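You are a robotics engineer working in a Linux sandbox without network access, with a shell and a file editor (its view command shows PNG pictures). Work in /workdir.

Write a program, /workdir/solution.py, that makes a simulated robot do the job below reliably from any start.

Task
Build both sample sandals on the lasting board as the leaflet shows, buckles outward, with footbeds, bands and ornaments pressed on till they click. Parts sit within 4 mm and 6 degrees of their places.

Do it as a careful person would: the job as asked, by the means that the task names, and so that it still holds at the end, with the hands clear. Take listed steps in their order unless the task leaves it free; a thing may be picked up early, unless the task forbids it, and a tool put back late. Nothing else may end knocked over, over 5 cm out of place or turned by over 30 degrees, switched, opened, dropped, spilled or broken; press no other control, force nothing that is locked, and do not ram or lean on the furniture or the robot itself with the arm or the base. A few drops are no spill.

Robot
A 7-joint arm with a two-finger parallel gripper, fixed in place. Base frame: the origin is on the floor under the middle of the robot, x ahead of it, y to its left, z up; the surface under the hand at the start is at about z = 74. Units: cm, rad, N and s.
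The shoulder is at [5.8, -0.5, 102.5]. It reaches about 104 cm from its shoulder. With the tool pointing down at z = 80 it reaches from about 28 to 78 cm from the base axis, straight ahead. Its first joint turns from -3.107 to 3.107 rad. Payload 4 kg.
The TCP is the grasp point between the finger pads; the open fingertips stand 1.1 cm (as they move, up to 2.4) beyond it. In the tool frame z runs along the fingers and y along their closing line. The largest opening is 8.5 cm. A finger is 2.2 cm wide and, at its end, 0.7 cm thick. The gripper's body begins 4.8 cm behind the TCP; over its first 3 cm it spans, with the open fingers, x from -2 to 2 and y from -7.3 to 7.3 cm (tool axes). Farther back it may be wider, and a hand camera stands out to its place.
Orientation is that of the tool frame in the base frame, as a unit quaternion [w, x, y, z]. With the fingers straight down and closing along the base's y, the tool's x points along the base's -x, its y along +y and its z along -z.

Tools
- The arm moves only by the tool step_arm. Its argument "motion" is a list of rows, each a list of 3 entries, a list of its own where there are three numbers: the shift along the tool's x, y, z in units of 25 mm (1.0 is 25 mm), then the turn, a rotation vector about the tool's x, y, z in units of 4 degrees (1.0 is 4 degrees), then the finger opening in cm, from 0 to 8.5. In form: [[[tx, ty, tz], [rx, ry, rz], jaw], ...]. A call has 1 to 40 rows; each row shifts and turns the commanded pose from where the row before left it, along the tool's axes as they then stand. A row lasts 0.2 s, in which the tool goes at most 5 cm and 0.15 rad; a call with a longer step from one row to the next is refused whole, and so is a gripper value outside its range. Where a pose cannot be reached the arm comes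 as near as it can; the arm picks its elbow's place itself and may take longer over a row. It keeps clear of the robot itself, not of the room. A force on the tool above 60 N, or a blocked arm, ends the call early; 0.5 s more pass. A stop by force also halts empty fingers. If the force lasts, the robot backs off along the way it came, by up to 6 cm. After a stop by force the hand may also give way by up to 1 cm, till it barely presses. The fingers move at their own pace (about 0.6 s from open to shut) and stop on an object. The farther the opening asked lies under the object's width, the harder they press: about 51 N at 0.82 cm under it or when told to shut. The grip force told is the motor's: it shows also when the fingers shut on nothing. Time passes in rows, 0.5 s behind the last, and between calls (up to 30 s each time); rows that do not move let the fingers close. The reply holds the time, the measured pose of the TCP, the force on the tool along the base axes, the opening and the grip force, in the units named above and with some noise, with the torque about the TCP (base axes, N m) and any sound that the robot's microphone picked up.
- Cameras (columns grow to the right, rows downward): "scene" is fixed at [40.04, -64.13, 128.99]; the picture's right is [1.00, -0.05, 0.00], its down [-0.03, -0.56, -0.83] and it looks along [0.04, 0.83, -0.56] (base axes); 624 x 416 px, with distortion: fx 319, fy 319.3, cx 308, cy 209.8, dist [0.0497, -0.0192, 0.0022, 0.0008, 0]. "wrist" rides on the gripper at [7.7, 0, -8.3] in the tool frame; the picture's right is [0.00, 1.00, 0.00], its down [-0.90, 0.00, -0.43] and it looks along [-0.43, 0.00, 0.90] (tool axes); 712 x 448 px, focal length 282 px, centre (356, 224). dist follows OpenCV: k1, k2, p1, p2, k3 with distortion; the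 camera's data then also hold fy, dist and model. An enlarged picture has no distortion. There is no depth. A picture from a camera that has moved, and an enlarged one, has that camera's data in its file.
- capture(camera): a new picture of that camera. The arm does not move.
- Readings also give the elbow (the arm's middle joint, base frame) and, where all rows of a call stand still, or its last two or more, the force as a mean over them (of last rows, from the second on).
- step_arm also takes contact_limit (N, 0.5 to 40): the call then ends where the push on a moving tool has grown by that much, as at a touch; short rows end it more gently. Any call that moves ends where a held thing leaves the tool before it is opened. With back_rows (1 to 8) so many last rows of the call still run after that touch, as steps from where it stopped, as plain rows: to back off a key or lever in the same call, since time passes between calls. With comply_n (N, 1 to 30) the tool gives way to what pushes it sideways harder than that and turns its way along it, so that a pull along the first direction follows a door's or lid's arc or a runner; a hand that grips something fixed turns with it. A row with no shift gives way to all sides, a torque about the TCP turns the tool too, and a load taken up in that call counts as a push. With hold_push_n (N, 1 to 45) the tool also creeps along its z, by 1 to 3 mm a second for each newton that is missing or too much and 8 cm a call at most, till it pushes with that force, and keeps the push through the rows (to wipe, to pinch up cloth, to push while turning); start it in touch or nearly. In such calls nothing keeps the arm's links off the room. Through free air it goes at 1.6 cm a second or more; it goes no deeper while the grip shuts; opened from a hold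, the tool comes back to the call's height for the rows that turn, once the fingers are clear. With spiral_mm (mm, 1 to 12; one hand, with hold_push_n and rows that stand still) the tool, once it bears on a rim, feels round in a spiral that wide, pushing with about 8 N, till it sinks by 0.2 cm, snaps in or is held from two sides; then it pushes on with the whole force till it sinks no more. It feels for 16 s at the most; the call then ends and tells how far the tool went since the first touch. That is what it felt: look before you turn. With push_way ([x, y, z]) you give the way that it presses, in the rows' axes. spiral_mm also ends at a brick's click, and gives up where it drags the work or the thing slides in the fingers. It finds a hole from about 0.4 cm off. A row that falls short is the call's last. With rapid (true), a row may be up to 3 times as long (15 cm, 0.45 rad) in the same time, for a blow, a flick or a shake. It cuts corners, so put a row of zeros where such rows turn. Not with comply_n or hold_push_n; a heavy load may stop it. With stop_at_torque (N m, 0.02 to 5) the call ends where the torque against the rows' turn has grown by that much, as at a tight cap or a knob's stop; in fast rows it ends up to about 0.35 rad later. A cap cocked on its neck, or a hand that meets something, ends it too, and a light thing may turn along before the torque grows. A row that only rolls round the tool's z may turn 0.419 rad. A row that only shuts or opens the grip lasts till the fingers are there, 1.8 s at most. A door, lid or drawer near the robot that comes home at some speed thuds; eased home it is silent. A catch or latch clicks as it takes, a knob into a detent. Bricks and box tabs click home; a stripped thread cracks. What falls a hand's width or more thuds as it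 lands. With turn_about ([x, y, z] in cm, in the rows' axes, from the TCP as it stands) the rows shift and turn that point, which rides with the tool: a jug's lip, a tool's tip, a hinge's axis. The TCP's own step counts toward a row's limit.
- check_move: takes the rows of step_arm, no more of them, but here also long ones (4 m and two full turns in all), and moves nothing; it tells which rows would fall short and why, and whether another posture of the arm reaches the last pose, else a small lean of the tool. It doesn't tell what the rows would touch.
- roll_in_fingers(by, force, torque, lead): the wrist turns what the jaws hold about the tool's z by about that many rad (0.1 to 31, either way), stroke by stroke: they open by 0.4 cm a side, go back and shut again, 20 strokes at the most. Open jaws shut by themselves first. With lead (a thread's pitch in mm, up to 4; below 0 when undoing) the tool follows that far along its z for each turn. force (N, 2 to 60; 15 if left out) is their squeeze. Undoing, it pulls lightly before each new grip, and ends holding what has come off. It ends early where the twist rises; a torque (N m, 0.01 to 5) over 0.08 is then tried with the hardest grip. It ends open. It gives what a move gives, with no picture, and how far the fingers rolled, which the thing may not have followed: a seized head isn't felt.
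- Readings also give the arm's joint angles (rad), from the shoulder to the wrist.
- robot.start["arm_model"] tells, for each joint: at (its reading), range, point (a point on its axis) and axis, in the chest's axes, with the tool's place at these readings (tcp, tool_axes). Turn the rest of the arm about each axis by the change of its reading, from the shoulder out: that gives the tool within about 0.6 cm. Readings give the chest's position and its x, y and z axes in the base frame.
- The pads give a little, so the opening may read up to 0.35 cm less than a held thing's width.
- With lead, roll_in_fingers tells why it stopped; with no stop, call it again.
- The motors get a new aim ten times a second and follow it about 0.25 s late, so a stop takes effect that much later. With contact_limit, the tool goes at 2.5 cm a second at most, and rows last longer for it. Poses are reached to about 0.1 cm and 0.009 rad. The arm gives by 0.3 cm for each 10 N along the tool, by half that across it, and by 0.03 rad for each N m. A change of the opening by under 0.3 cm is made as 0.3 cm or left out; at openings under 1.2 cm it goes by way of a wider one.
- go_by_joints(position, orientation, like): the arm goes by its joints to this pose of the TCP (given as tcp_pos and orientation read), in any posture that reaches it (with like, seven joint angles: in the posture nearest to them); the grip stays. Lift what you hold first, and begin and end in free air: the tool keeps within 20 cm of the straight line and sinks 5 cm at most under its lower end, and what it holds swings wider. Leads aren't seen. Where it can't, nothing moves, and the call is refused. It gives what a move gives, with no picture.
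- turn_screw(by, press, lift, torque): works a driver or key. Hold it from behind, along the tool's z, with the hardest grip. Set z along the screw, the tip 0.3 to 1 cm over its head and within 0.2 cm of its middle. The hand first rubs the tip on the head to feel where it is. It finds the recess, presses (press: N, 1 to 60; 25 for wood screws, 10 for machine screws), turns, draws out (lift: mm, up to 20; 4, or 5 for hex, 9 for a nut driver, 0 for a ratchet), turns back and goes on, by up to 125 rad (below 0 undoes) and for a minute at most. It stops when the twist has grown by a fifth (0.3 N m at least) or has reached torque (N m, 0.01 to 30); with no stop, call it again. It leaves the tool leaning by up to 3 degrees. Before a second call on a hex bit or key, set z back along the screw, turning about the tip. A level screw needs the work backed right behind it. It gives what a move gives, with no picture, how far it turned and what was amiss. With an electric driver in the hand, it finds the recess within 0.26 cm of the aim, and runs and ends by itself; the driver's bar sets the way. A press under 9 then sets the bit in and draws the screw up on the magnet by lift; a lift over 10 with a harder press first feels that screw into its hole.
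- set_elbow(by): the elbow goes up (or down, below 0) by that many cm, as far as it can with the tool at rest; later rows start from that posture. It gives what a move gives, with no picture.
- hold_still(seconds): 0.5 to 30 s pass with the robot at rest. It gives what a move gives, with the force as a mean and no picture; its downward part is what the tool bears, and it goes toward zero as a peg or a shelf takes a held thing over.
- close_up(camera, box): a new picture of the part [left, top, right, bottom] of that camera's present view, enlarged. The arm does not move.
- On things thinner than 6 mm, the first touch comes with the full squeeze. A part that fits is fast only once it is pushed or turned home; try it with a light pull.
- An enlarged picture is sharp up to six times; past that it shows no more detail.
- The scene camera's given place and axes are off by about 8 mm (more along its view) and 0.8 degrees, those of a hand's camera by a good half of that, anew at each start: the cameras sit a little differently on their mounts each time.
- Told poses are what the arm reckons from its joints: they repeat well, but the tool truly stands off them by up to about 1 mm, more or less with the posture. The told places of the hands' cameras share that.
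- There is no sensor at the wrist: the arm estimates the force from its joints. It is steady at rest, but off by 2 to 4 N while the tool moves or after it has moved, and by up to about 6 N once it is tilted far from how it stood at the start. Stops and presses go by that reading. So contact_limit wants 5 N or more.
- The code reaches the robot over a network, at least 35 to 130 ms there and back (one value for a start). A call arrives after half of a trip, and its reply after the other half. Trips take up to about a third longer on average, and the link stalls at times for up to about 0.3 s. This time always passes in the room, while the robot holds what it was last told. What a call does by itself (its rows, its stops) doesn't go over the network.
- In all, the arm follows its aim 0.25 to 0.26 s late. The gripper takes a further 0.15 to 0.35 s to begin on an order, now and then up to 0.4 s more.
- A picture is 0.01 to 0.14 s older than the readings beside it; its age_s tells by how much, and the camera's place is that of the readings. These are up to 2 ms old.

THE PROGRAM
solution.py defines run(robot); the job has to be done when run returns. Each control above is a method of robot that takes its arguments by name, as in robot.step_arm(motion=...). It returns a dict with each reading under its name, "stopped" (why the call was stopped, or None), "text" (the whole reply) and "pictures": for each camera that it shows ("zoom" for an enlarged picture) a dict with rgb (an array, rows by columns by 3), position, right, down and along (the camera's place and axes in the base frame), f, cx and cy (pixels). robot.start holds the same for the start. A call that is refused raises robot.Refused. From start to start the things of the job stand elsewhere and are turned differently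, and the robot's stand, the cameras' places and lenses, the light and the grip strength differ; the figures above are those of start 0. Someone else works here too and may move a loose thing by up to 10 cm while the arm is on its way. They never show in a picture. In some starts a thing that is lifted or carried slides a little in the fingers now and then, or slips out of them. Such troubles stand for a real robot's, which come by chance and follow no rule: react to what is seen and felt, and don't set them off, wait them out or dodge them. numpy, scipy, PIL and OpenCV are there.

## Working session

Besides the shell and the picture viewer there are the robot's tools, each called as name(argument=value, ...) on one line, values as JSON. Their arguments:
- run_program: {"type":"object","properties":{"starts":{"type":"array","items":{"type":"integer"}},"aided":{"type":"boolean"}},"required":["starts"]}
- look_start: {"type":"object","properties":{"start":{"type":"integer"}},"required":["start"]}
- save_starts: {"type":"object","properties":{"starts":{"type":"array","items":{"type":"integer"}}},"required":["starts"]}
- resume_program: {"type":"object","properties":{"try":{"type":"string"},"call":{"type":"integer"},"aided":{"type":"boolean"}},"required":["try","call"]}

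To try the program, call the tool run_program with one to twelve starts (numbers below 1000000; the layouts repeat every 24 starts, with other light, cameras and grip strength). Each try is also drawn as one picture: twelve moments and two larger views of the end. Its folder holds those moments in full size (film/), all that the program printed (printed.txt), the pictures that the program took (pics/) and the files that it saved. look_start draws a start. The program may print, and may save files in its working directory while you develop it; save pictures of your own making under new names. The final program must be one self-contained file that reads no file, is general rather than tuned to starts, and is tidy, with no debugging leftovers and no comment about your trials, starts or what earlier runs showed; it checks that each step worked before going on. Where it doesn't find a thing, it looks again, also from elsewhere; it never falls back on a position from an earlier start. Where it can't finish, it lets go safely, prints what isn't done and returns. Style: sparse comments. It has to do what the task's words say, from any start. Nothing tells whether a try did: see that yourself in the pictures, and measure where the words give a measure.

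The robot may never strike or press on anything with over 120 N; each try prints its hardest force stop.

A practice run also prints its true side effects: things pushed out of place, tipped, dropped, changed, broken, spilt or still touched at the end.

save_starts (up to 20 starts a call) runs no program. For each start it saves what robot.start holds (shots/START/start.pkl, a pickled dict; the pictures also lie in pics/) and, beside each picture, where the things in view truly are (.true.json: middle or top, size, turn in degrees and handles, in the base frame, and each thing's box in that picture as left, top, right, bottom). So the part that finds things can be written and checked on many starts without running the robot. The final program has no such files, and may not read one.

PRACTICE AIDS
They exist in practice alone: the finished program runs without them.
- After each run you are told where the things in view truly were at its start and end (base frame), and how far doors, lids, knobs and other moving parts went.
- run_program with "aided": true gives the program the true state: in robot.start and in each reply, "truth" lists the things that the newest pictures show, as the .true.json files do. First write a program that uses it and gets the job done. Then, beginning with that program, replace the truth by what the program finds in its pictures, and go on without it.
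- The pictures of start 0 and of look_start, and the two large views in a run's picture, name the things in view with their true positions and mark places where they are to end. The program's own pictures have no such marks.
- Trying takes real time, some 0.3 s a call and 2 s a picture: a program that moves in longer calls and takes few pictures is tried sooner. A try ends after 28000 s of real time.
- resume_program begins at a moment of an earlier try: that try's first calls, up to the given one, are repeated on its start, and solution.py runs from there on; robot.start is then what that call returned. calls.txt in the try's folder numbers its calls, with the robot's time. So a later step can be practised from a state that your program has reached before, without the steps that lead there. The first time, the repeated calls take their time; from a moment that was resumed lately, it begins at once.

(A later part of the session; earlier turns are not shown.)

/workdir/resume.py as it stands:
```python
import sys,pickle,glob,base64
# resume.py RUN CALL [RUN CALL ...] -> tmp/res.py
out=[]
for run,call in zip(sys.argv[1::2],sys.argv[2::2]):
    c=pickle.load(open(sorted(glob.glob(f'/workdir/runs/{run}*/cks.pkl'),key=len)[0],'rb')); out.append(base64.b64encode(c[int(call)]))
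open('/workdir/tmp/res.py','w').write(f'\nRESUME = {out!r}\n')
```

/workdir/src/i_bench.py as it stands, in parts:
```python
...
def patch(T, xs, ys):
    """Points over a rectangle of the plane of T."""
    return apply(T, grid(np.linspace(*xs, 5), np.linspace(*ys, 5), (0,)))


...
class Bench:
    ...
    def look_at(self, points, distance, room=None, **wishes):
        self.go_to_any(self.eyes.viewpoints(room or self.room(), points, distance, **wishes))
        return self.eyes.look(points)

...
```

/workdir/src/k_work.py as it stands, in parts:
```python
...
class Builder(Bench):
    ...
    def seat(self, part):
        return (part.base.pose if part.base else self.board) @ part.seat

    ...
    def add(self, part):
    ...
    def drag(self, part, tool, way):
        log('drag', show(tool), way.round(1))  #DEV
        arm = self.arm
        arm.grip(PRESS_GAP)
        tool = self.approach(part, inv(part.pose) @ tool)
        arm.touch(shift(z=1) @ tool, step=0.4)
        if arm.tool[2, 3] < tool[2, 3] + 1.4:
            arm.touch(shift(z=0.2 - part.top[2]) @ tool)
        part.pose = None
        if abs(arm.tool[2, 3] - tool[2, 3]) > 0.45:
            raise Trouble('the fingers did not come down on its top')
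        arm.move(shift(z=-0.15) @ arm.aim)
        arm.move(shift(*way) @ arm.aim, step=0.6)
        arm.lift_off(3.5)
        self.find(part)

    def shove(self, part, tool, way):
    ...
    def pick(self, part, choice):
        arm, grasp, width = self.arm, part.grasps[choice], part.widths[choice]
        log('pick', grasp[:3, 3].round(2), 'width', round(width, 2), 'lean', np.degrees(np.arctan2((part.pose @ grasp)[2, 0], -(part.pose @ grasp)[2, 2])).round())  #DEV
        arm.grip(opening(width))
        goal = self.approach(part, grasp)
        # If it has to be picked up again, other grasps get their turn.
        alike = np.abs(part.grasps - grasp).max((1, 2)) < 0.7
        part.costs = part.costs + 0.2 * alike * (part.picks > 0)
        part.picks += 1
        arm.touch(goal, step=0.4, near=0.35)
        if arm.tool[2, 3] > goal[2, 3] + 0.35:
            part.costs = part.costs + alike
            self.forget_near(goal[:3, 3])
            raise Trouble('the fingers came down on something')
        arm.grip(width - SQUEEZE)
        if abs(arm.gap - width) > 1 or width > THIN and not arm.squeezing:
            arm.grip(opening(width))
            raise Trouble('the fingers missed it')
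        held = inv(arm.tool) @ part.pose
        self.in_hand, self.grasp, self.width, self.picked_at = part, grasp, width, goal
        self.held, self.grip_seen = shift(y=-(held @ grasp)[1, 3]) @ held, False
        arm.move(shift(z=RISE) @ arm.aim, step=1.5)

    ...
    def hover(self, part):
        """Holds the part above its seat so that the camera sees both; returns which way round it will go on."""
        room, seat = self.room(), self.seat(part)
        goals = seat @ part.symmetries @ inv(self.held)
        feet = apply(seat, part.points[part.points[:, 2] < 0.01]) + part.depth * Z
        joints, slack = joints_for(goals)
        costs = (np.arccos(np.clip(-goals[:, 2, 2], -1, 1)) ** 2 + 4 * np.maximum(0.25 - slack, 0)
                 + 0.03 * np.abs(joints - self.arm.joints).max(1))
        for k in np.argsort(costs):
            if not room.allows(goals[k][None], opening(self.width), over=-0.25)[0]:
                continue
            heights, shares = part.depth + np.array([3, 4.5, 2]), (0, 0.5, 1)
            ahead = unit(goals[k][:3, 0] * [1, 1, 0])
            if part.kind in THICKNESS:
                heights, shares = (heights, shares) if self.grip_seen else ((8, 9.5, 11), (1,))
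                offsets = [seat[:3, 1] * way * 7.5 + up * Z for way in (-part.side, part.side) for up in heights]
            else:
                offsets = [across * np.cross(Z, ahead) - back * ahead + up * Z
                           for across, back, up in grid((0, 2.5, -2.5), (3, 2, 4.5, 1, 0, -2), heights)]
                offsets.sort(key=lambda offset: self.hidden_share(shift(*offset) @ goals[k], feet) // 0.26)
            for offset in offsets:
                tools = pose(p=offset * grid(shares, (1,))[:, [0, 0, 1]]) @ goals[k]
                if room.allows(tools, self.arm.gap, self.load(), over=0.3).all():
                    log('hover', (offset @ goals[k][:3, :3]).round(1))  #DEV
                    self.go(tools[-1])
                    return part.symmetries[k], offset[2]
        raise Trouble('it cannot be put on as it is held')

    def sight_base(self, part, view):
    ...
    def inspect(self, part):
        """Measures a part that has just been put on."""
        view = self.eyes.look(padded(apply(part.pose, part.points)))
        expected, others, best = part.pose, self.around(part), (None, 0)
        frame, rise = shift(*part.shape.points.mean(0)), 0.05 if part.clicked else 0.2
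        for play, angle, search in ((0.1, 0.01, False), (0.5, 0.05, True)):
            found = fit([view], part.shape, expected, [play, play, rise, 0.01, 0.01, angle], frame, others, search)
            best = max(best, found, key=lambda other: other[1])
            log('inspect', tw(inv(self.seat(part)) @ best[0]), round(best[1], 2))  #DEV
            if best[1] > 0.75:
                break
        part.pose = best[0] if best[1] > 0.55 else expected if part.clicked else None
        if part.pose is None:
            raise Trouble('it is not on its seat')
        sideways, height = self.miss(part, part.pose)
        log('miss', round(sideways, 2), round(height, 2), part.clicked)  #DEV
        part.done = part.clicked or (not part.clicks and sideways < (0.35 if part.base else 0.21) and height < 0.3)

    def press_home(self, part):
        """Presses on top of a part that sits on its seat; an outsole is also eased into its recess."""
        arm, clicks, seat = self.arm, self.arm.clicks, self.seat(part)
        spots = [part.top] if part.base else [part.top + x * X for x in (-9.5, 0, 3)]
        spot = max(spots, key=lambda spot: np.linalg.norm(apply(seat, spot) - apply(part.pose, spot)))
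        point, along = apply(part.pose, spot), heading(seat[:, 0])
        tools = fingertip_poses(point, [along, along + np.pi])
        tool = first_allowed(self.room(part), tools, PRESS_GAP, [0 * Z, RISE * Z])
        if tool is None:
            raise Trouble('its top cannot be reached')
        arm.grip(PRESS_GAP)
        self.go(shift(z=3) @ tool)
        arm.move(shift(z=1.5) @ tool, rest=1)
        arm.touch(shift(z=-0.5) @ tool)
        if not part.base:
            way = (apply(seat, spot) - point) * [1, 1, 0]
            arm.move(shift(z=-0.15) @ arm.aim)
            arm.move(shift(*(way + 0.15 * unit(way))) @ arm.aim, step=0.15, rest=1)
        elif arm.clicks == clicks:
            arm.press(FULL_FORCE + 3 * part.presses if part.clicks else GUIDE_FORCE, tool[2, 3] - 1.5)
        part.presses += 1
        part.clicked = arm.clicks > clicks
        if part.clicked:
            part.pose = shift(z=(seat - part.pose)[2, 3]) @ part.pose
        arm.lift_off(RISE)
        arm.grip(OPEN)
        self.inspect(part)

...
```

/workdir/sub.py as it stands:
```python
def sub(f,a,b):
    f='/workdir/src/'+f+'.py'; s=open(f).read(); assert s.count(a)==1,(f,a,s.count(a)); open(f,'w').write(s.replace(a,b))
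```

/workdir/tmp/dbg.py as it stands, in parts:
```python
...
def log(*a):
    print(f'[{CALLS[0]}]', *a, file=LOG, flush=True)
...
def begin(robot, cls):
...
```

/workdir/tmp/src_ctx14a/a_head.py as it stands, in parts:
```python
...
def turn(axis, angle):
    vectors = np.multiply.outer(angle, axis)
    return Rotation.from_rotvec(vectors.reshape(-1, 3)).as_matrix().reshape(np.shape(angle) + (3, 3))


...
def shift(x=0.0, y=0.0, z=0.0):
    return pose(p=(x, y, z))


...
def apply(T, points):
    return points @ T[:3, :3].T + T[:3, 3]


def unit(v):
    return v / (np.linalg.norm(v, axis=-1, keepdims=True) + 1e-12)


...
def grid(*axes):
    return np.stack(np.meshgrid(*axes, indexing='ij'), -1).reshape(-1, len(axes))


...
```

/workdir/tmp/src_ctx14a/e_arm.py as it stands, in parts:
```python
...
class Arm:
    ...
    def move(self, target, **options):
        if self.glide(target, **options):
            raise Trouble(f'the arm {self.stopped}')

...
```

```bash
cd /workdir; grep -v "swing\|view " runs/068_start597/log.txt | grep -v step_arm | cut -c1-150 | awk '/CHECKPOINT survey/,0' | grep -v "^\[[0-9]*\] \(hover\|sight\|pick\|in hand\|advance\)" | head -150; cat tmp/h1.py
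```

```text
[41] CHECKPOINT survey
[46] TROUBLE it is not where it was
[46] CHECKPOINT left outsole
[51] board [0.01 -0.03 0.00 | 0.0 0.0 -0.0] 1.0
[51] peaks ([81.8, -1.8], 0.4)
[59] fallen (np.float64(1.0), np.float64(0.9), np.float64(1.27)) (np.float64(1.0), np.float64(0.87), np.float64(1.2)) (np.float64(0.99), np.float64(0.
[59] study left outsole [81.97, -1.78, 75.0] [53, 55, 57, 59] (83.45,-1.50,74.11 y93.4 t0.3) 0.9
[59] CHECKPOINT study
[71] base (71.93,18.01,74.00 y90.1 t0.0) [0.05 0.04 -0.06 | 0.0 0.0 -0.1] 0.83
[76] touched [ 0.04 -0.04  0.55]
[79] inspect [0.01 -0.03 0.00 | -0.0 -0.0 0.1] 0.76
[79] miss 0.05 0.01 False
[79] CHECKPOINT left outsole
[91] base (71.98,18.04,73.94 y90.0 t0.0) [-0.02 -0.02 0.05 | 0.0 -0.0 0.0] 0.9
[96] touched [0.05 0.01 0.29]
[99] inspect [-0.03 -0.03 -0.14 | -0.0 0.0 -0.1] 0.91
[99] miss 0.05 0.15 False
[99] CHECKPOINT right outsole
[111] base (71.96,18.02,73.99 y90.1 t0.0) [0.02 0.00 0.00 | -0.0 0.0 0.0] 0.96
[115] touched [0.02 0.02 0.14]
[118] inspect [0.03 0.04 0.11 | 0.0 -0.0 0.0] 0.86
[118] miss 0.05 0.11 False
[118] CHECKPOINT left midsole
[130] base (71.98,18.03,73.99 y90.1 t0.0) [-0.00 -0.01 0.02 | -0.0 0.0 -0.0] 0.99
[134] touched [ 0.07 -0.01  0.16]
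[137] inspect [0.01 -0.05 0.18 | -0.0 0.1 -0.1] 0.99
[137] miss 0.06 0.19 False
[137] CHECKPOINT right midsole
[137] drag (87.14,-29.41,77.69 y-109.9 t150.0) [-9.5 16.5  0. ]
[152] CHECKPOINT left footbed
[152] drag (66.56,-9.76,77.47 y170.8 t180.0) [4.5 7.8 0. ]
[165] CHECKPOINT left footbed
[165] drag (81.83,-6.92,77.61 y-95.2 t171.0) [-4.5 -7.8  0. ]
[180] peaks ([72.5, -11.0], 0.41) ([68.8, 21.5], 0.06)
[188] fallen (np.float64(1.0), np.float64(0.99), np.float64(1.49)) (np.float64(1.0), np.float64(0.97), np.float64(1.47)) (np.float64(1.0), np.float64(
[188] study left footbed [72.21, -10.74, 75.0] [182, 184, 186, 188] (70.94,-9.97,74.14 y-124.3 t0.1) 0.99
[188] CHECKPOINT study
[188] CHECKPOINT left footbed
[200] base (72.03,12.82,76.53 y90.2 t0.1) [0.08 0.08 0.07 | 0.0 -0.0 0.2] 0.75
[204] touched [0.08 0.   0.27]
[208] pressed [ 0.07 -0.02  0.16]
[209] lowered [ 0.08 -0.02  0.16]
[212] inspect [0.00 -0.05 0.03 | -0.0 -0.0 0.0] 0.93
[212] miss 0.06 0.03 True
[212] CHECKPOINT left footbed
[212] drag (68.46,61.99,77.67 y-45.2 t147.0) [ -7.  -12.1   0. ]
[225] CHECKPOINT right footbed
[232] put down (66.00,-8.00,74.00 y-30.0 t0.0)
[233] go_by_joints REFUSED it found no way there; nothing moved
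[241] CHECKPOINT right footbed
[253] base (71.96,23.14,76.45 y90.0 t0.2) [0.04 -0.01 0.00 | 0.0 -0.0 0.0] 0.83
[257] touched [0.05 0.   0.2 ]
[261] pressed [0.06 0.01 0.09]
[264] inspect [-0.01 0.01 0.02 | -0.0 0.3 -0.1] 0.96
[264] miss 0.04 0.07 True
[264] CHECKPOINT right footbed
[274] base (72.11,12.85,77.63 y90.4 t0.1) [0.21 0.00 0.06 | -0.0 -0.0 -0.3] 0.77
[274] slots [-0.18 0.00 0.00 | -0.0 0.0 0.0] 0.9
[278] touched [ 0.04 -0.01  0.06]
[283] pressed [-0.02 -0.09 -0.1 ]
[286] inspect [0.04 0.03 -0.00 | 0.0 0.1 -0.1] 0.5
[286] inspect [0.11 0.09 0.00 | 0.2 0.1 0.1] 0.95
[286] miss 0.15 0.01 True
[286] CHECKPOINT left instep band
[295] put down (54.68,50.55,75.10 y165.0 t90.0)
[302] CHECKPOINT right instep band
[313] base (71.99,23.15,77.47 y89.9 t0.4) [0.20 -0.11 0.10 | -0.0 -0.1 0.0] 0.83
[313] slots [-0.11 0.00 0.00 | 0.0 0.0 -0.0] 0.96
[317] touched [0.03 0.03 0.01]
[322] pressed [ 0.02 -0.01 -0.23]
[325] inspect [-0.00 -0.05 -0.12 | -0.4 0.1 180.0] 0.98
[325] miss 0.05 0.13 True
[325] CHECKPOINT right instep band
[329] buckle 1.0 0.12
[333] put down (55.52,44.48,75.00 y45.0 t90.0)
[335] buckle 0.95 0.37
[340] CHECKPOINT left buckle band
[343] buckle 0.86 0.32
[351] buckle 0.85 0.46
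[351] base (72.14,12.86,77.69 y90.2 t0.1) [-0.03 -0.10 0.02 | -0.0 0.0 -0.0] 0.88
[351] slots [0.06 -0.01 0.00 | 0.0 -0.0 -0.0] 0.9
[355] touched [-0.02  0.    0.04]
[359] pressed [-0.07  0.02 -0.15]
[362] inspect [0.01 0.00 -0.01 | 0.3 -0.0 0.0] 0.55
[362] inspect [0.15 0.03 0.00 | -0.1 0.3 -0.5] 0.86
[362] miss 0.2 0.01 True
[362] CHECKPOINT left buckle band
[367] buckle 0.95 0.19
[371] put down (60.00,-7.86,75.00 y-0.0 t90.0)
[373] buckle 0.95 0.29
[378] CHECKPOINT right buckle band
[381] buckle 0.86 0.41
[389] buckle 0.88 0.33
[389] base (72.08,23.04,77.56 y89.9 t0.3) [-0.05 0.10 -0.03 | 0.0 0.0 0.0] 0.89
[389] slots [0.11 -0.01 0.00 | 0.0 -0.0 -0.0] 0.92
[393] touched [0.01 0.01 0.01]
[396] pressed [-0.04 -0.01 -0.1 ]
[399] inspect [-0.05 -0.01 -0.02 | 0.0 -0.1 -0.2] 0.85
[399] miss 0.07 0.02 True
[399] CHECKPOINT right buckle band
[408] put down (62.00,1.65,75.00 y180.0 t90.0)
[415] CHECKPOINT left toe band
[425] base (72.18,12.75,77.70 y90.1 t0.1) [-0.14 0.05 -0.04 | -0.0 -0.0 0.0] 0.86
[425] slots [0.10 0.00 0.00 | -0.0 0.0 0.0] 0.86
[429] touched [-0.02 -0.01  0.04]
[433] pressed [ 0.02  0.   -0.18]
[436] inspect [0.06 -0.01 -0.00 | 0.0 0.2 0.0] 0.98
[436] miss 0.07 0.01 True
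[436] CHECKPOINT left toe band
[445] put down (62.43,39.59,75.00 y165.0 t90.0)
[452] CHECKPOINT right toe band
[463] base (72.14,23.13,77.53 y89.9 t0.3) [-0.06 -0.08 0.03 | 0.0 -0.1 -0.2] 0.82
[463] slots [-0.02 -0.00 0.00 | 0.0 0.0 0.0] 0.93
[467] touched [ 0.02  0.01 -0.01]
[470] pressed [-0.01 -0.01 -0.14]
[473] inspect [0.03 -0.01 -0.01 | -0.1 0.0 180.0] 0.6
[473] inspect [-0.24 -0.05 -0.04 | 0.2 0.1 179.6] 0.87
[473] miss 0.27 0.04 True
[473] CHECKPOINT right toe band
[484] base (73.23,12.51,78.06 y-89.7 t0.3) [0.04 -0.08 -0.01 | -0.0 0.0 0.1] 0.83
[488] touched [ 0.05 -0.04  0.09]
[491] pressed [ 0.05 -0.07 -0.  ]
[494] inspect [-0.02 0.02 -0.00 | -0.0 -0.0 -135.0] 0.66
[494] inspect [-0.05 0.08 0.01 | 0.0 0.1 -134.9] 0.97
[494] miss 0.09 0.01 True
[494] CHECKPOINT left concho
[503] base (73.26,23.20,77.84 y-90.3 t0.2) [-0.01 -0.12 -0.06 | 0.0 -0.0 -0.0] 0.94
[507] touched [0.02 0.01 0.16]
[509] guided [-0.01 -0.03  0.04]
[512] inspect [0.03 0.04 0.01 | -0.0 -0.1 150.0] 0.99
[512] miss 0.05 0.02 True
[512] CHECKPOINT right concho
[521] base (65.41,13.03,78.03 y-89.6 t0.3) [-0.10 0.07 -0.03 | 0.0 0.0 -0.3] 0.97
[526] touched [-0.02  0.03 -0.01]
[529] pressed [-0.07  0.05 -0.11]
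[532] inspect [0.03 -0.03 -0.01 | -0.0 0.1 -180.0] 1.0
[532] miss 0.05 0.01 True
[532] CHECKPOINT left flower
[541] base (65.21,22.97,77.89 y-90.7 t0.4) [-0.24 -0.04 0.03 | 0.0 0.0 0.3] 0.92
[543] base (65.44,23.01,77.91 y-90.5 t0.4) [-0.06 0.03 -0.01 | -0.0 0.0 0.1] 0.94
[548] touched [-0.03  0.02  0.25]
[550] guided [-0.1  -0.   -0.15]
[553] inspect [0.06 0.01 0.00 | -0.0 -0.0 -179.9] 0.99
[553] miss 0.07 0.0 True
[553] CHECKPOINT right flower
[556] check left footbed [0.17 -0.02 0.22 | -0.1 -0.2 -0.2] 0.86
[556] check right footbed [0.11 -0.05 0.10 | 0.0 0.2 -0.1] 0.89
[556] check left instep band [-0.09 -0.02 0.20 | 0.2 0.2 -0.3] 0.89
[556] check right instep band [0.14 -0.11 -0.02 | -0.2 0.3 179.5] 0.84
[556] check left buckle band [-0.14 0.04 0.19 | -0.1 0.5 -0.2] 0.78
exec(open('dev.py').read())
run='066_start555'
b=bench_of(run,Builder); P={p.name:p for p in b.parts}
for v in b.views:
    if v.call<200: continue
    out=[]
    for side in ('left','right'):
        p=P[side+' footbed']; seat=b.board@p.base.base.seat@p.base.seat@p.seat
        try:
            board,sb=fit([v],b.board_shape,b.board,NUDGED,others=b.around(None))
            T,s=fit([v],p.shape,board@inv(b.board)@seat,[.3,.3,.3,.02,.03,.03],others=b.around(p))
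            t=untwist(inv(board@inv(b.board)@seat)@T); out.append(f'{side} {t[:3].round(2)} {np.degrees(t[3:]).round(1)} {s:.2f} {sb:.2f}')
        except Trouble: out.append(side+' -')
    if any('[' in o for o in out): print(v.call,*out)
```

```bash
cd /workdir; awk -F'[][]' '($2>=66 && $2<=80) || ($2>=110 && $2<=118) || ($2>=199 && $2<=213)' runs/068_start597/log.txt | sed 's/joints allow.*//; s/stopped in row/STOP/' | cut -c1-200; cat runs/068_start597/printed.txt; sed -i "s/066_start555/068_start597/; s/if v.call<200: continue/if v.call<208: continue/" tmp/h1.py; python3 tmp/h1.py | head -40
```

```text
[66]     step_arm 5  [86.07, -1.62, 82.95] F [0.4, -3.2, -0.3] gap 4.96 14.6  
[66] hover [ 3.1 -7.5 -7.4]
[66]     swing [-0.05, 1.16, -0.04, 0.64, -0.01, 0.98, 0.14] -> [0.04, 1.13, 0.0, 0.56, -0.05, 1.09, 0.15] [86.0, 4.6, 88.0]
[67]     swing [0.04, 1.13, -0.01, 0.56, -0.04, 1.1, 0.15] -> [0.33, 0.89, 0.0, 1.14, 0.15, 0.77, -0.38] [74.5, 20.1, 86.2]
[69] view 29
[69] in hand 2 [0.02 -0.01 -0.24 | 0.1 0.5 0.4] 0.92
[69] hover [ 1.4 -7.5 -3. ]
[69]     swing [0.33, 0.88, 0.0, 1.14, 0.15, 0.77, -0.38] -> [0.33, 0.95, 0.0, 1.17, 0.16, 0.69, -0.39] [74.5, 20.1, 81.3]
[71] view 30
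[71] in hand 0 [-0.01 -0.00 -0.01 | 0.1 0.1 0.2] 0.92
[71] base (71.93,18.01,74.00 y90.1 t0.0) [0.05 0.04 -0.06 | 0.0 0.0 -0.1] 0.83
[72]     step_arm 4  [74.57, 12.64, 81.24] F [1.2, -0.5, 1.2] gap 4.96 14.8  
[73]     step_arm 7 {'contact_limit': 6} [74.64, 12.6, 78.69] F [1.0, -2.5, 0.9] gap 4.96 14.8  
[74]     step_arm 2  [74.66, 12.6, 78.74] F [1.1, -2.4, 1.0] gap 4.96 14.8  mean force: [1.07, -2.41, 0.94] 
[75]     step_arm 7 {'contact_limit': 6} [74.67, 12.61, 78.49] F [-0.1, -2.0, 2.9] gap 4.96 15.0 STOP 6: the force on the tool changed by as much as was asked; the commanded pose now lies on the row's
[76]     step_arm 5 {'contact_limit': 6} [74.65, 12.6, 78.49] F [0.0, -1.9, 3.2] gap 4.96 15.7 STOP 5: the force on the tool changed by as much as was asked; the commanded pose now lies on the row's l
[76] touched [ 0.04 -0.04  0.55]
[77]     step_arm 3  [74.65, 12.61, 78.49] F [0.5, -1.9, 2.9] gap 7.01 0.0  mean force: [0.38, -1.82, 2.95] 
[78]     step_arm 4  [74.62, 12.58, 84.96] F [0.9, -2.3, 0.3] gap 7.01 0.1  
[79] view 31
[79] inspect [0.01 -0.03 0.00 | -0.0 -0.0 0.1] 0.76
[79] miss 0.05 0.01 False
[79] CHECKPOINT left outsole
[79] advance right outsole (72.91,35.54,74.00 y88.1 t0.0) direct 1.63 here 0.75 final 0.52
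[79] pick [2.52 0.2  2.45] width 5.59 lean 21.0
[80]     step_arm 3  [74.63, 12.6, 84.96] F [0.8, -1.9, 0.0] gap 7.01 0.0  mean force: [0.87, -1.86, -0.03] 
[80]     swing [0.19, 0.87, -0.04, 1.24, 0.14, 0.7, -0.25] -> [0.56, 1.15, 0.0, 0.68, 0.25, 1.03, -0.72] [75.4, 35.7, 82.9]
[111] view 38
[111] in hand 0 [0.01 -0.01 0.00 | -0.0 -0.2 -0.1] 0.97
[111] base (71.96,18.02,73.99 y90.1 t0.0) [0.02 0.00 0.00 | -0.0 0.0 0.0] 0.96
[112]     step_arm 4  [66.7, 12.69, 82.93] F [0.1, -2.6, 0.1] gap 7.49 37.5  
[113]     step_arm 7 {'contact_limit': 6} [66.66, 12.72, 80.38] F [0.0, -1.8, 0.1] gap 7.49 37.2  
[114]     step_arm 2  [66.67, 12.71, 80.41] F [0.0, -1.7, 0.1] gap 7.49 37.4  mean force: [0.01, -1.75, 0.05] 
[115]     step_arm 15 {'contact_limit': 6} [66.73, 12.72, 78.5] F [0.5, -3.5, 4.6] gap 7.49 37.7 STOP 15: the force on the tool changed by as much as was asked; the commanded pose now lies on the row'
[115] touched [0.02 0.02 0.14]
[116]     step_arm 3  [66.74, 12.73, 78.5] F [0.7, -3.4, 4.5] gap 8.51 0.1  mean force: [0.6, -3.37, 4.62] 
[117]     step_arm 4  [66.66, 12.75, 85.06] F [1.0, -2.3, 0.0] gap 8.51 0.2  
[118] view 39
[118] inspect [0.03 0.04 0.11 | 0.0 -0.0 0.0] 0.86
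[118] miss 0.05 0.11 False
[118] CHECKPOINT left midsole
[118] advance right midsole (72.03,-10.36,74.00 y90.1 t0.0) direct 0.33 here 0.13 final 0.17
[118] pick [2.59 0.19 2.31] width 5.59 lean 7.0
[200] view 56
[200] in hand 0 [-0.04 -0.01 -0.04 | -0.0 0.9 -0.1] 0.91
[200] base (72.03,12.82,76.53 y90.2 t0.1) [0.08 0.08 0.07 | 0.0 -0.0 0.2] 0.75
[201]     step_arm 4  [74.92, 12.68, 83.38] F [-0.2, -3.6, -0.1] gap 5.68 39.7  
[202]     step_arm 7 {'contact_limit': 6} [74.95, 12.65, 80.86] F [0.0, -3.0, 2.3] gap 5.68 39.5  
[203]     step_arm 2  [74.94, 12.65, 80.91] F [0.0, -3.0, 2.2] gap 5.68 38.9  mean force: [0.03, -3.11, 2.28] 
[204]     step_arm 9 {'contact_limit': 6} [74.98, 12.69, 80.19] F [-2.8, -3.1, 7.1] gap 5.68 39.9  
[204] touched [0.08 0.   0.27]
[205]     step_arm 3  [74.98, 12.69, 80.17] F [-2.1, -3.5, 11.3] gap 5.68 39.4  
[206]     step_arm 4  [74.98, 12.69, 80.16] F [-2.9, -3.0, 17.2] gap 5.68 39.7  
[207]     step_arm 4  [74.95, 12.68, 80.07] F [-7.7, -4.8, 26.2] gap 5.68 40.0  
[208]     step_arm 3  [74.97, 12.67, 80.08] F [0.3, -2.7, 1.9] gap 5.68 39.8  
[208] pressed [ 0.07 -0.02  0.16]
[209]     step_arm 3  [74.98, 12.67, 80.08] F [-3.7, -3.0, 5.2] gap 5.68 39.5  
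[209] lowered [ 0.08 -0.02  0.16]
[210]     step_arm 3  [74.98, 12.67, 80.08] F [0.9, -2.6, 1.8] gap 7.04 0.1  mean force: [0.7, -2.59, 1.87] 
[211]     step_arm 4  [74.99, 12.69, 86.33] F [-0.1, -1.6, 0.4] gap 7.04 0.0  
[212] view 57
[212] inspect [0.00 -0.05 0.03 | -0.0 -0.0 0.0] 0.93
[212] miss 0.06 0.03 True
[212] CHECKPOINT left footbed
[212] advance right footbed (73.24,61.82,74.00 y-96.0 t0.0) direct inf here inf final 0.17
[212] drag (68.46,61.99,77.67 y-45.2 t147.0) [ -7.  -12.1   0. ]
[213]     step_arm 3  [74.98, 12.69, 86.28] F [0.4, -1.7, 0.5] gap 0.8 0.1  mean force: [0.36, -1.67, 0.46] 
[213]     swing [0.18, 1.26, 0.03, 0.24, -0.03, 1.68, -0.13] -> [0.78, 1.26, 0.0, 0.47, 0.0, 0.83, 0.0] [68.5, 62.0, 84.2]
left outsole: it is not where it was
Both sandals are built.
212 left [0.15 0.02 0.26] [-0.  -0.7  0.4] 0.97 0.99 right [ 0.01 -0.09 -0.05] [ 0.   0.1 -0.2] 0.29 0.99
225 left - right [-0.02 -0.04  0.  ] [ 0.  0. -0.] 0.35 0.69
236 left [-0.01  0.02  0.05] [-0.   0.3 -0.1] 0.28 0.23 right [-0.02  0.01  0.01] [-0.  -0.1  0.1] 0.67 0.23
251 left [ 0.06 -0.05  0.01] [ 0.  -0.1 -0.3] 0.21 0.46 right [ 0.02  0.02 -0.  ] [-0.   0.2 -0.7] 0.27 0.46
253 left [ 0.07 -0.07  0.02] [-0.  -0.1 -0.4] 0.20 0.69 right [ 0.02 -0.09 -0.01] [ 0.   0.1 -0.3] 0.34 0.69
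264 left [ 0.17 -0.05  0.21] [-0.4 -0.7 -0.3] 0.81 0.95 right [ 0.03 -0.07  0.14] [ 0.  -0.1 -0.2] 0.99 0.95
274 left [0.2  0.06 0.13] [-0.  -0.2 -0.3] 0.43 0.96 right [ 0.08 -0.03  0.06] [-0.2 -0.1 -0.5] 0.94 0.96
286 left [ 0.1  -0.06  0.19] [-0.1 -0.2  0.2] 0.98 1.00 right -
313 left [-0.01  0.02 -0.04] [-0.1  0.3  0.2] 0.48 1.00 right [ 0.07 -0.05  0.1 ] [ 0.  -0.4 -0.3] 0.94 1.00
325 left [-0.01  0.02 -0.04] [-0.   0.1  0. ] 0.67 0.97 right [ 0.11 -0.07  0.1 ] [-0.1 -0.4 -0.7] 0.79 0.97
351 left [ 0.16 -0.02  0.02] [ 0.   0.1 -0. ] 0.56 0.84 right [ 0.1  -0.03  0.06] [ 0.  -0.1  0.9] 0.62 0.84
362 left [ 0.08 -0.04  0.13] [-0.1 -0.1  0.3] 0.97 1.00 right -
389 left [ 0.04 -0.1   0.09] [0.2 0.  0. ] 0.71 0.88 right [ 0.12 -0.08  0.07] [0.1 0.4 0.1] 0.88 0.88
399 left - right [ 0.08 -0.04  0.05] [ 0.1  0.1 -0.2] 0.90 1.00
425 left [-0.03  0.01  0.14] [-0.   0.3  0.3] 0.61 0.84 right [ 0.12 -0.04  0.01] [-0.1  0.4 -0. ] 0.92 0.84
463 left [-0.07 -0.1  -0.04] [0.1 0.6 0.8] 0.35 0.85 right [ 0.1  -0.03  0.09] [0.1 0.7 0.1] 0.78 0.85
473 left - right [ 0.06 -0.05  0.15] [-0.2 -0.1 -0.5] 0.85 0.85
484 left [ 0.2  -0.03  0.24] [-0.1 -1.1 -0.3] 0.80 0.91 right -
494 left [ 0.12 -0.05  0.2 ] [-0.2 -1.2 -0.5] 0.89 1.00 right -
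503 left [ 0.04  0.03 -0.09] [0.1 0.3 1. ] 0.54 0.96 right [0.17 0.   0.13] [-0.1  0.2  0.2] 0.66 0.96
512 left - right [ 0.   -0.08  0.06] [-0.3  0.1 -0.1] 0.99 0.80
521 left [0.15 0.   0.12] [0.  0.5 0.1] 0.97 0.93 right [ 0.09 -0.    0.  ] [-0.   0.2  0.1] 0.89 0.93
532 left [0.17 0.02 0.15] [-0.   0.5  0. ] 0.94 0.97 right -
541 left [ 0.05 -0.13  0.1 ] [ 0.3 -0.2 -0.5] 0.88 0.83 right [ 0.13 -0.03  0.13] [-0.1  0.4 -0.1] 0.91 0.83
543 left [ 0.07 -0.1  -0.01] [ 0.  -0.2  0.1] 0.79 1.00 right [ 0.14 -0.04  0.1 ] [ 0.   0.7 -0.1] 0.89 1.00
553 left - right [ 0.13 -0.04  0.11] [-0.1  0.3 -0.2] 0.97 1.00
556 left [ 0.16 -0.02  0.22] [-0.1  0.  -0.3] 0.84 0.99 right [ 0.08 -0.04  0.06] [ 0.4  0.  -0.1] 0.90 0.99
```

```bash
cd /workdir; cat > tmp/o1.py <<'EOF'
import glob,re,sys
rows=[]
for d in sorted(glob.glob('runs/06[0-9]_start*')):
    try: L=open(d+'/log.txt').read().split('\n')
    except: continue
    cur=None; info={}
    for l in L:
        m=re.match(r'\[\d+\] advance (left|right) (\w+)',l)
        if m: cur=(m[1],m[2])
        m=re.match(r'\[\d+\] touched \[(.*)\]',l)
        if m and cur: info[cur+('t',)]=[float(x) for x in m[1].split()]
        m=re.match(r'\[\d+\] pressed \[(.*)\]',l)
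        if m and cur: info[cur+('p',)]=[float(x) for x in m[1].split()]
        m=re.match(r'\[\d+\] inspect \[(.*)\|(.*)\] (.*)',l)
        if m and cur: info[cur+('i',)]=[float(x) for x in m[1].split()]
        m=re.match(r'\[\d+\] pick \[(.*)\] width (.*) lean (.*)',l)
        if m and cur: info[cur+('g',)]=(float(m[1].split()[0]),float(m[3]))
        m=re.match(r'\[\d+\] check (left|right) (footbed|instep band) \[(.*)\|(.*)\] (.*)',l)
        if m: info[(m[1],m[2],'c')]=[float(x) for x in m[3].split()]
    for s in ('left','right'):
        try: rows.append((info[s,'footbed','c'][2]+info[s,'instep band','c'][2],d[5:],s,info[s,'outsole','g'],info[s,'outsole','t'],info[s,'outsole','i'],info[s,'midsole','t'][2],info[s,'footbed','t'][2],info[s,'footbed','c']))
        except KeyError: pass
rows.sort(reverse=True)
print(len(rows))
for r in rows[:22]+rows[-4:]: print(round(r[0]/2,2),*r[1:])
import numpy as np
print(np.percentile([r[4][2] for r in rows],[5,25,50,75,90,95,100]))
print(np.median([r[8] for r in rows],0),np.median([r[5] for r in rows],0),np.median([r[4] for r in rows],0))
EOF
python3 tmp/o1.py; grep -n "def board_shape" -A32 src/d_parts.py
```

```text
104
0.21 068_start597 left (2.52, 21.0) [0.04, -0.04, 0.55] [0.01, -0.03, 0.0] 0.14 0.27 [0.17, -0.02, 0.22]
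0.17 062_start540 left (2.6, -0.0) [0.05, 0.05, 0.25] [-0.01, 0.01, -0.11] 0.1 0.33 [0.06, 0.03, 0.18]
0.16 062_start550 right (2.26, 28.0) [-0.02, 0.09, 0.04] [-0.03, 0.15, -0.12] 0.17 0.21 [0.08, 0.13, 0.2]
0.15 062_start550 left (2.6, 0.0) [-0.01, 0.01, 0.06] [0.0, -0.04, -0.06] 0.04 0.24 [0.12, 0.12, 0.18]
0.15 068_start594 right (2.0, 35.0) [0.06, 0.01, 0.33] [0.01, 0.03, -0.01] 0.32 0.68 [0.13, 0.15, 0.17]
0.15 068_start576 left (2.6, 0.0) [0.07, 0.07, 0.19] [-0.01, 0.05, -0.08] 0.06 0.27 [0.11, 0.03, 0.16]
0.15 062_start540 right (2.58, 14.0) [0.05, -0.0, 0.23] [-0.0, -0.0, -0.08] 0.24 0.15 [0.08, 0.09, 0.19]
0.14 068_start594 left (2.59, 7.0) [0.04, 0.0, 0.25] [-0.01, 0.02, -0.06] 0.01 0.24 [0.15, -0.0, 0.15]
0.12 062_start548 right (2.58, 14.0) [0.03, 0.05, 0.2] [-0.02, 0.03, -0.04] 0.11 0.14 [0.12, 0.04, 0.16]
0.12 062_start541 right (2.59, 7.0) [0.04, 0.01, 0.24] [-0.02, -0.0, -0.12] 0.2 0.18 [0.1, 0.12, 0.14]
0.12 060_start1000 left (2.6, 0.0) [0.05, 0.06, 0.28] [0.02, 0.04, -0.02] 0.04 0.29 [0.13, 0.08, 0.14]
0.12 067_start569 left (2.6, 0.0) [0.0, 0.02, 0.12] [-0.01, 0.02, -0.02] -0.0 0.23 [0.13, 0.07, 0.13]
0.12 067_start565 left (2.6, 0.0) [0.01, -0.01, 0.03] [0.01, -0.01, -0.02] 0.03 0.24 [0.14, -0.0, 0.13]
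0.12 066_start556 left (2.6, 0.0) [-0.02, 0.12, 0.16] [-0.06, 0.12, -0.01] 0.05 0.18 [0.04, 0.14, 0.14]
0.11 066_start558 right (2.58, 14.0) [0.03, -0.01, 0.14] [-0.02, -0.01, -0.04] 0.13 0.19 [0.11, 0.1, 0.17]
0.11 068_start586 right (2.58, 14.0) [-0.01, 0.05, 0.17] [-0.05, 0.03, -0.08] 0.11 0.2 [0.11, 0.11, 0.16]
0.11 067_start564 right (2.58, 14.0) [0.04, 0.05, 0.34] [0.1, 0.11, -0.01] 1.29 0.13 [0.13, 0.1, 0.13]
0.11 067_start560 right (2.58, 14.0) [0.1, 0.04, 0.31] [0.03, -0.01, -0.08] 0.15 0.13 [0.0, 0.1, 0.15]
0.11 066_start555 right (2.59, 7.0) [0.01, 0.06, 0.03] [-0.04, 0.02, -0.04] 0.16 0.23 [0.18, 0.07, 0.18]
0.11 066_start1112 right (2.58, 14.0) [0.06, 0.05, 0.29] [-0.01, 0.04, -0.09] 0.12 0.17 [0.09, 0.13, 0.15]
0.11 062_start545 left (2.6, 0.0) [0.1, 0.03, 0.27] [-0.02, 0.02, -0.05] -0.02 0.26 [0.12, 0.09, 0.12]
0.11 068_start592 left (2.6, 0.0) [0.07, 0.01, 0.18] [-0.01, -0.04, -0.06] 0.05 0.24 [0.12, -0.03, 0.13]
0.02 067_start563 right (2.52, 21.0) [0.04, 0.06, 0.12] [-0.05, 0.05, -0.08] 0.15 0.21 [0.12, 0.1, 0.08]
0.02 067_start567 right (2.59, 7.0) [0.03, 0.05, 0.21] [-0.0, 0.02, -0.08] 0.14 0.19 [0.1, 0.06, 0.07]
0.01 067_start561 left (2.6, 0.0) [0.0, -0.03, 0.52] [-0.03, -0.07, -0.0] -0.0 0.21 [0.1, -0.01, 0.03]
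0.0 062_start551 right (2.6, 0.0) [0.03, -0.04, 0.2] [0.0, -0.02, -0.06] 0.09 0.19 [0.14, 0.04, 0.06]
[0.043  0.17   0.21   0.29   0.408  0.4785 0.55  ]
[0.11  0.055 0.11 ] [-0.01  0.   -0.05] [0.04 0.02 0.21]
50:def board_shape():
51-    shape = Shape()
52-    shape.add_prism(rounded(24.8, 20.84, 1.0), 0, BOARD_TOP, 0.5)
53-    for outline in recesses():
54-        shape.add_mark(outline, BOARD_TOP, 0.5)
55-    return shape
56-
57-
58-def add_slots(shape, band, side, z, step):
59-    x, y, half, _, breadth = BANDS[band]
60-    for leg in (-half, half):
61-        shape.add_mark(rectangle(breadth + 0.17, 0.47, x, side * y + leg), z, step)
62-
63-
64-def sole_shape(kind, side):
65-    shape = Shape()
66-    shape.add_prism(sided(SOLE, side), 0, THICKNESS[kind] - 0.08, 0.35)
67-    if kind == 'outsole':
68-        for x in PEGS:
69-            shape.add_prism(circle(0.35, x, count=12), THICKNESS[kind], PEG_TOP, 0.25, mark=True)
70-    if kind == 'midsole':
71-        for x in PEGS:
72-            shape.add_mark(circle(0.455, x), THICKNESS[kind] - 0.12, 0.2)
73-    if kind == 'footbed':
74-        for band in BANDS:
75-            add_slots(shape, band, side, THICKNESS[kind] - 0.03, 0.2)
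76-    return shape
77-
78-
79-def arch_of(kind):
80-    """Points (y, z) along the middle of a band's wall, and the way it runs at each."""
81-    _, _, half, height, _ = BANDS[kind]
82-    angle = np.linspace(0, np.pi, 41)
```

```bash
cd /workdir; cp -r src tmp/src_ctx15a; sed -n 76,84p runs/068_start597/calls.txt | cut -c1-150; cat > solution.py <<'EOF'
def run(robot):
    robot.capture(camera='wrist')
EOF
cat sub.py; cat build.sh final.sh
```

```text
76 172.6 s step_arm
77 174.4 s step_arm
78 175.8 s step_arm
79 175.9 s close_up
80 177.2 s step_arm
81 179.4 s go_by_joints
82 179.5 s close_up
83 180.4 s step_arm
84 183.8 s step_arm
def sub(f,a,b):
    f='/workdir/src/'+f+'.py'; s=open(f).read(); assert s.count(a)==1,(f,a,s.count(a)); open(f,'w').write(s.replace(a,b))
#!/bin/bash
# build.sh [extra files...]: concatenates src/*.py (+ extras) into solution.py
cd /workdir; cat src/*.py "$@" > solution.py; python3 -c "import ast;ast.parse(open('/workdir/solution.py').read())"; wc -l solution.py
#!/bin/bash
# final build: no dev lines
cd /workdir; cat src/*.py | python3 -c "
import sys,re
for l in sys.stdin:
    m=re.match(r'(\\s*).*#DEV ?(.*)\\n',l)
    if not m: sys.stdout.write(l)
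    elif m[2]: print(m[1]+m[2])
" > solution.py; python3 -c "import ast;ast.parse(open('/workdir/solution.py').read())"; wc -l solution.py; grep -c DEV solution.py
```

resume_program(try="068_start597", call=79)

```text
start 597: the program ran to its end; ended at 176 s after 1 calls; force stops 0; side effects: none; picture: runs/069_start597/film.png
truly, at the start (base frame, cm): left outsole middle [73.8, -0.4, 75.1], turned 93.0 degrees; left midsole middle [71.8, 50.1, 74.5], turned 90.0 degrees; right outsole middle [73.0, 35.5, 75.1], turned 88.0 degrees; right midsole middle [72.1, -10.4, 74.5], turned 90.0 degrees; left footbed middle [80.5, -27.3, 74.5], turned -107.0 degrees; toe band middle [57.9, 1.8, 75.0], turned -70.0 degrees; flower ornament middle [55.3, 22.6, 74.5], turned 79.0 degrees; buckle band middle [48.4, 57.9, 75.0], turned 124.0 degrees; instep band middle [58.6, -25.4, 75.1], turned 119.0 degrees; concho ornament middle [55.4, 8.9, 74.5], turned 77.0 degrees; right footbed middle [73.2, 61.8, 74.5], turned -96.0 degrees; toe band middle [57.2, 37.4, 75.0], turned 69.0 degrees; flower ornament middle [55.7, 15.7, 74.5], turned 118.0 degrees; buckle band middle [52.9, -8.1, 75.0], turned -156.0 degrees; instep band middle [47.9, 48.8, 75.1], turned -50.0 degrees; concho ornament middle [55.5, 30.1, 74.5], turned 86.0 degrees
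truly, at the end (base frame, cm): left outsole middle [72.2, 12.7, 76.9], turned 90.0 degrees; left midsole middle [71.8, 50.1, 74.5], turned 90.0 degrees; right outsole middle [73.0, 35.5, 75.1], turned 88.0 degrees; right midsole middle [72.1, -10.4, 74.5], turned 90.0 degrees; left footbed middle [80.5, -27.3, 74.5], turned -107.0 degrees; toe band middle [57.9, 1.8, 75.0], turned -70.0 degrees; flower ornament middle [55.3, 22.6, 74.5], turned 79.0 degrees; buckle band middle [48.4, 57.9, 75.0], turned 124.0 degrees; instep band middle [58.6, -25.4, 75.1], turned 119.0 degrees; concho ornament middle [55.4, 8.9, 74.5], turned 77.0 degrees; right footbed middle [73.2, 61.8, 74.5], turned -96.0 degrees; toe band middle [57.2, 37.4, 75.0], turned 69.0 degrees; flower ornament middle [55.7, 15.7, 74.5], turned 118.0 degrees; buckle band middle [52.9, -8.1, 75.0], turned -156.0 degrees; instep band middle [47.9, 48.8, 75.1], turned -50.0 degrees; concho ornament middle [55.5, 30.1, 74.5], turned 86.0 degrees
```

```bash
cd /workdir; cat > tmp/ed.py <<'EOF'
from sub import sub
sub('k_work', """            way = (apply(seat, spot) - point) * [1, 1, 0]
            arm.move(shift(z=-0.15) @ arm.aim)
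            arm.move(shift(*(way + 0.15 * unit(way))) @ arm.aim, step=0.15, rest=1)
""", """            arm.move(shift(z=-0.15) @ arm.aim)
            middle = shift(*(apply(seat, spot) - point)[:2]) @ arm.aim
            for way in (-X, Y, X, -Y, -X, 0 * X):
                arm.move(shift(*0.35 * seat[:3, :3] @ way) @ middle, step=0.2, rest=1)
""")
sub('k_work', """        part.done = part.clicked or (not part.clicks and sideways < (0.35 if part.base else 0.21) and height < 0.3)
""", """        loose_fit = not part.clicks and sideways < 0.35 if part.base else part.presses > 0 and sideways < 0.21
        part.done = part.clicked or (loose_fit and height < 0.3)
""")
sub('k_work', """        # If it has to be picked up again, other grasps get their turn.
        alike = np.abs(part.grasps - grasp).max((1, 2)) < 0.7
        part.costs = part.costs + 0.2 * alike * (part.picks > 0)
""", """        part.shun(grasp, 0.2 * (part.picks > 0))
""")
sub('k_work', """            part.costs = part.costs + alike
""", """            part.shun(grasp, 1.0)
""")
sub('k_work', """                offsets = [seat[:3, 1] * way * 7.5 + up * Z for way in (-part.side, part.side) for up in heights]
""", """                offsets = [seat[:3, :3] @ [-back, 7.5 * way, up]
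                           for back, way, up in grid((0, 5), (-part.side, part.side), heights)]
""")
sub('k_work', """                    return part.symmetries[k], offset[2]
        raise""", """                    return part.symmetries[k], offset[2]
        part.shun(self.grasp, 1.0 * (not self.grip_seen))
        raise""")
EOF
python3 tmp/ed.py; grep -n "class Part" -A62 src/d_parts.py; grep -n "def grid" -A4 src/a_head.py;  grep -n "def shift" -A4 src/a_head.py
```

```text
186:class Part:
187-    """A part of one sandal: its shape, how it rests and is held, where it is, and where it belongs on its base."""
188-
189-    def __init__(self, kind, side, base):
190-        self.kind, self.side, self.base = kind, side, base
191-        self.name = f"{'left' if side == LEFT else 'right'} {kind}"
192-        self.pose, self.done, self.clicked, self.upset = None, False, False, False
193-        self.picks = self.presses = self.shoves = self.vain_searches = 0
194-        self.clicks = kind not in ('outsole', 'midsole')
195-        self.rests, turns = [np.eye(4)], 1
196-        if kind in THICKNESS:
197-            self.shape, grasps = sole_shape(kind, side), sole_grasps(kind, side)
198-            self.seat = shift(z=THICKNESS[base.kind]) if base else shift(0, side * SANDAL_Y, BOARD_TOP - RECESS)
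199-            self.depth = PEG_TOP - sum(THICKNESS[below.kind] for below in self.bases()) if base else RECESS
200-            self.top = np.array([1.4, 0, THICKNESS[kind]])
201-        elif kind in BANDS:
202-            self.shape, grasps = band_shape(kind), [*band_grasps(kind), *wall_grasps(kind)]
203-            x, y, _, height, _ = BANDS[kind]
204-            self.seat = planar(x, side * y, np.pi * (side == LEFT), THICKNESS['footbed'] - SLOT_DEPTH)
205-            self.depth, self.top = SLOT_DEPTH, (height + WALL / 2) * Z
206-            turns = 1 if kind == 'buckle band' else 2
207-            self.rests += [lying(kind, 1), lying(kind, -1)][:3 - turns]
208-        else:
209-            self.shape, grasps = ornament_shape(kind), ornament_grasps(kind)
210-            self.seat, self.depth, self.top = shift(*base.top), STUD, Z
211-            turns = 8 if kind == 'flower' else 24
212-            self.rests += [self.set_down(turn(Y, -np.pi / 2) @ turn(Z, np.pi / 8 * (kind == 'flower')))]
213-        self.symmetries = pose(turn(Z, np.arange(turns) * 2 * np.pi / turns))
214-        self.grasps, self.widths, self.costs = map(np.array, zip(*grasps))
215-        self.twins = KDTree(self.grasps.reshape(-1, 16)).query(
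216-            (self.symmetries[:, None] @ self.grasps).reshape(turns, -1, 16))[1]
217-        self.points = np.vstack([self.top, *(ring for hull in self.shape.hulls for ring in hull)])
218-        self.size = np.ptp(self.points, axis=0).max()
219-        filled = np.vstack([self.shape.points, self.shape.points * [1, 0, 1]])
220-        self.bulk = filled[np.unique(np.round(filled / 1.2), axis=0, return_index=True)[1]]
221-
222-    def set_down(self, R):
223-        """The pose with the axes R in which it stands on the origin."""
224-        points = self.shape.points @ R.T
225-        return pose(R, -np.r_[points[:, :2].mean(0), points[:, 2].min()])
226-
227-    def lies_flat(self, T):
228-        return T[2, 2] > 0.99 or self.kind in BANDS and abs(T[2, 0]) > 0.99
229-
230-    def bases(self):
231-        return [self.base, *self.base.bases()] if self.base else []
232-
233-
234-def make_parts():
235-    """All parts, in the order in which the leaflet puts them on."""
236-    parts = {}
237-    order = [('outsole', None), ('midsole', 'outsole'), ('footbed', 'midsole'), ('instep band', 'footbed'),
238-             ('buckle band', 'footbed'), ('toe band', 'footbed'), *ORNAMENTS.items()]
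239-    for (kind, base), side in itertools.product(order, (LEFT, RIGHT)):
240-        parts[kind, side] = Part(kind, side, parts.get((base, side)))
241-    return list(parts.values())
68:def grid(*axes):
69-    return np.stack(np.meshgrid(*axes, indexing='ij'), -1).reshape(-1, len(axes))
70-
71-
72-class Trouble(Exception):
30:def shift(x=0.0, y=0.0, z=0.0):
31-    return pose(p=(x, y, z))
32-
33-
34-def planar(x, y, yaw, z=TABLE):
```

```bash
cd /workdir; cat > tmp/ed.py <<'EOF'
from sub import sub
sub('d_parts', """    def bases(self):
""", """    def shun(self, grasp, cost):
        \"\"\"Gives other grasps than this one their turn.\"\"\"
        self.costs = self.costs + cost * (np.abs(self.grasps - grasp).max((1, 2)) < 0.7)

    def bases(self):
""")
sub('k_work', """for x in (-9.5, 0, 3)]
        spot = max(spots, key=lambda spot: np.linalg.norm(apply(seat, spot) - apply(part.pose, spot)))
""", """for x in (0, -9.5, 3)]
        spot = max(spots, key=lambda spot: max(np.linalg.norm(apply(seat, spot) - apply(part.pose, spot)), 0.21))
""")
sub('k_work', """step=0.2, rest=1)
        elif""", """step=0.2)
        elif""")
sub('k_work', """an outsole is also eased into its recess""", """an outsole is rubbed round till it is in its recess""")
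sub('k_work', """            part.done = True
            return print(f'{part.name}: it sits home, but no click was heard')
""", """            part.done = True
            if part.clicks:
                print(f'{part.name}: it sits home, but no click was heard')
            return
""")
EOF
python3 tmp/ed.py; python3 resume.py 068_start597 79; cat > tmp/stop.py <<'EOF'

def run(robot):
    b = begin(robot, Builder)
    b.parts[0].done = False
    b.add(b.parts[0])
    b.look_at(patch(b.board, (-18, 22), (-20, 20)), 35)
EOF
./build.sh tmp/dbg.py tmp/res.py tmp/stop.py
```

```text
2467 solution.py
```

resume_program(try="068_start597", call=79)

```text
start 597: the program ran to its end; ended at 202 s after 20 calls; force stops 0; side effects: none; picture: runs/070_start597/film.png
truly, at the start (base frame, cm): left outsole middle [73.8, -0.4, 75.1], turned 93.0 degrees; left midsole middle [71.8, 50.1, 74.5], turned 90.0 degrees; right outsole middle [73.0, 35.5, 75.1], turned 88.0 degrees; right midsole middle [72.1, -10.4, 74.5], turned 90.0 degrees; left footbed middle [80.5, -27.3, 74.5], turned -107.0 degrees; toe band middle [57.9, 1.8, 75.0], turned -70.0 degrees; flower ornament middle [55.3, 22.6, 74.5], turned 79.0 degrees; buckle band middle [48.4, 57.9, 75.0], turned 124.0 degrees; instep band middle [58.6, -25.4, 75.1], turned 119.0 degrees; concho ornament middle [55.4, 8.9, 74.5], turned 77.0 degrees; right footbed middle [73.2, 61.8, 74.5], turned -96.0 degrees; toe band middle [57.2, 37.4, 75.0], turned 69.0 degrees; flower ornament middle [55.7, 15.7, 74.5], turned 118.0 degrees; buckle band middle [52.9, -8.1, 75.0], turned -156.0 degrees; instep band middle [47.9, 48.8, 75.1], turned -50.0 degrees; concho ornament middle [55.5, 30.1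, 74.5], turned 86.0 degrees
truly, at the end (base frame, cm): left outsole middle [72.1, 12.7, 76.7], turned 90.0 degrees; left midsole middle [71.8, 50.1, 74.5], turned 90.0 degrees; right outsole middle [73.0, 35.5, 75.1], turned 88.0 degrees; right midsole middle [72.1, -10.4, 74.5], turned 90.0 degrees; left footbed middle [80.5, -27.3, 74.5], turned -107.0 degrees; toe band middle [57.9, 1.8, 75.0], turned -70.0 degrees; flower ornament middle [55.3, 22.6, 74.5], turned 79.0 degrees; buckle band middle [48.4, 57.9, 75.0], turned 124.0 degrees; instep band middle [58.6, -25.4, 75.1], turned 119.0 degrees; concho ornament middle [55.4, 8.9, 74.5], turned 77.0 degrees; right footbed middle [73.2, 61.8, 74.5], turned -96.0 degrees; toe band middle [57.2, 37.4, 75.0], turned 69.0 degrees; flower ornament middle [55.7, 15.7, 74.5], turned 118.0 degrees; buckle band middle [52.9, -8.1, 75.0], turned -156.0 degrees; instep band middle [47.9, 48.8, 75.1], turned -50.0 degrees; concho ornament middle [55.5, 30.1, 74.5], turned 86.0 degrees
```

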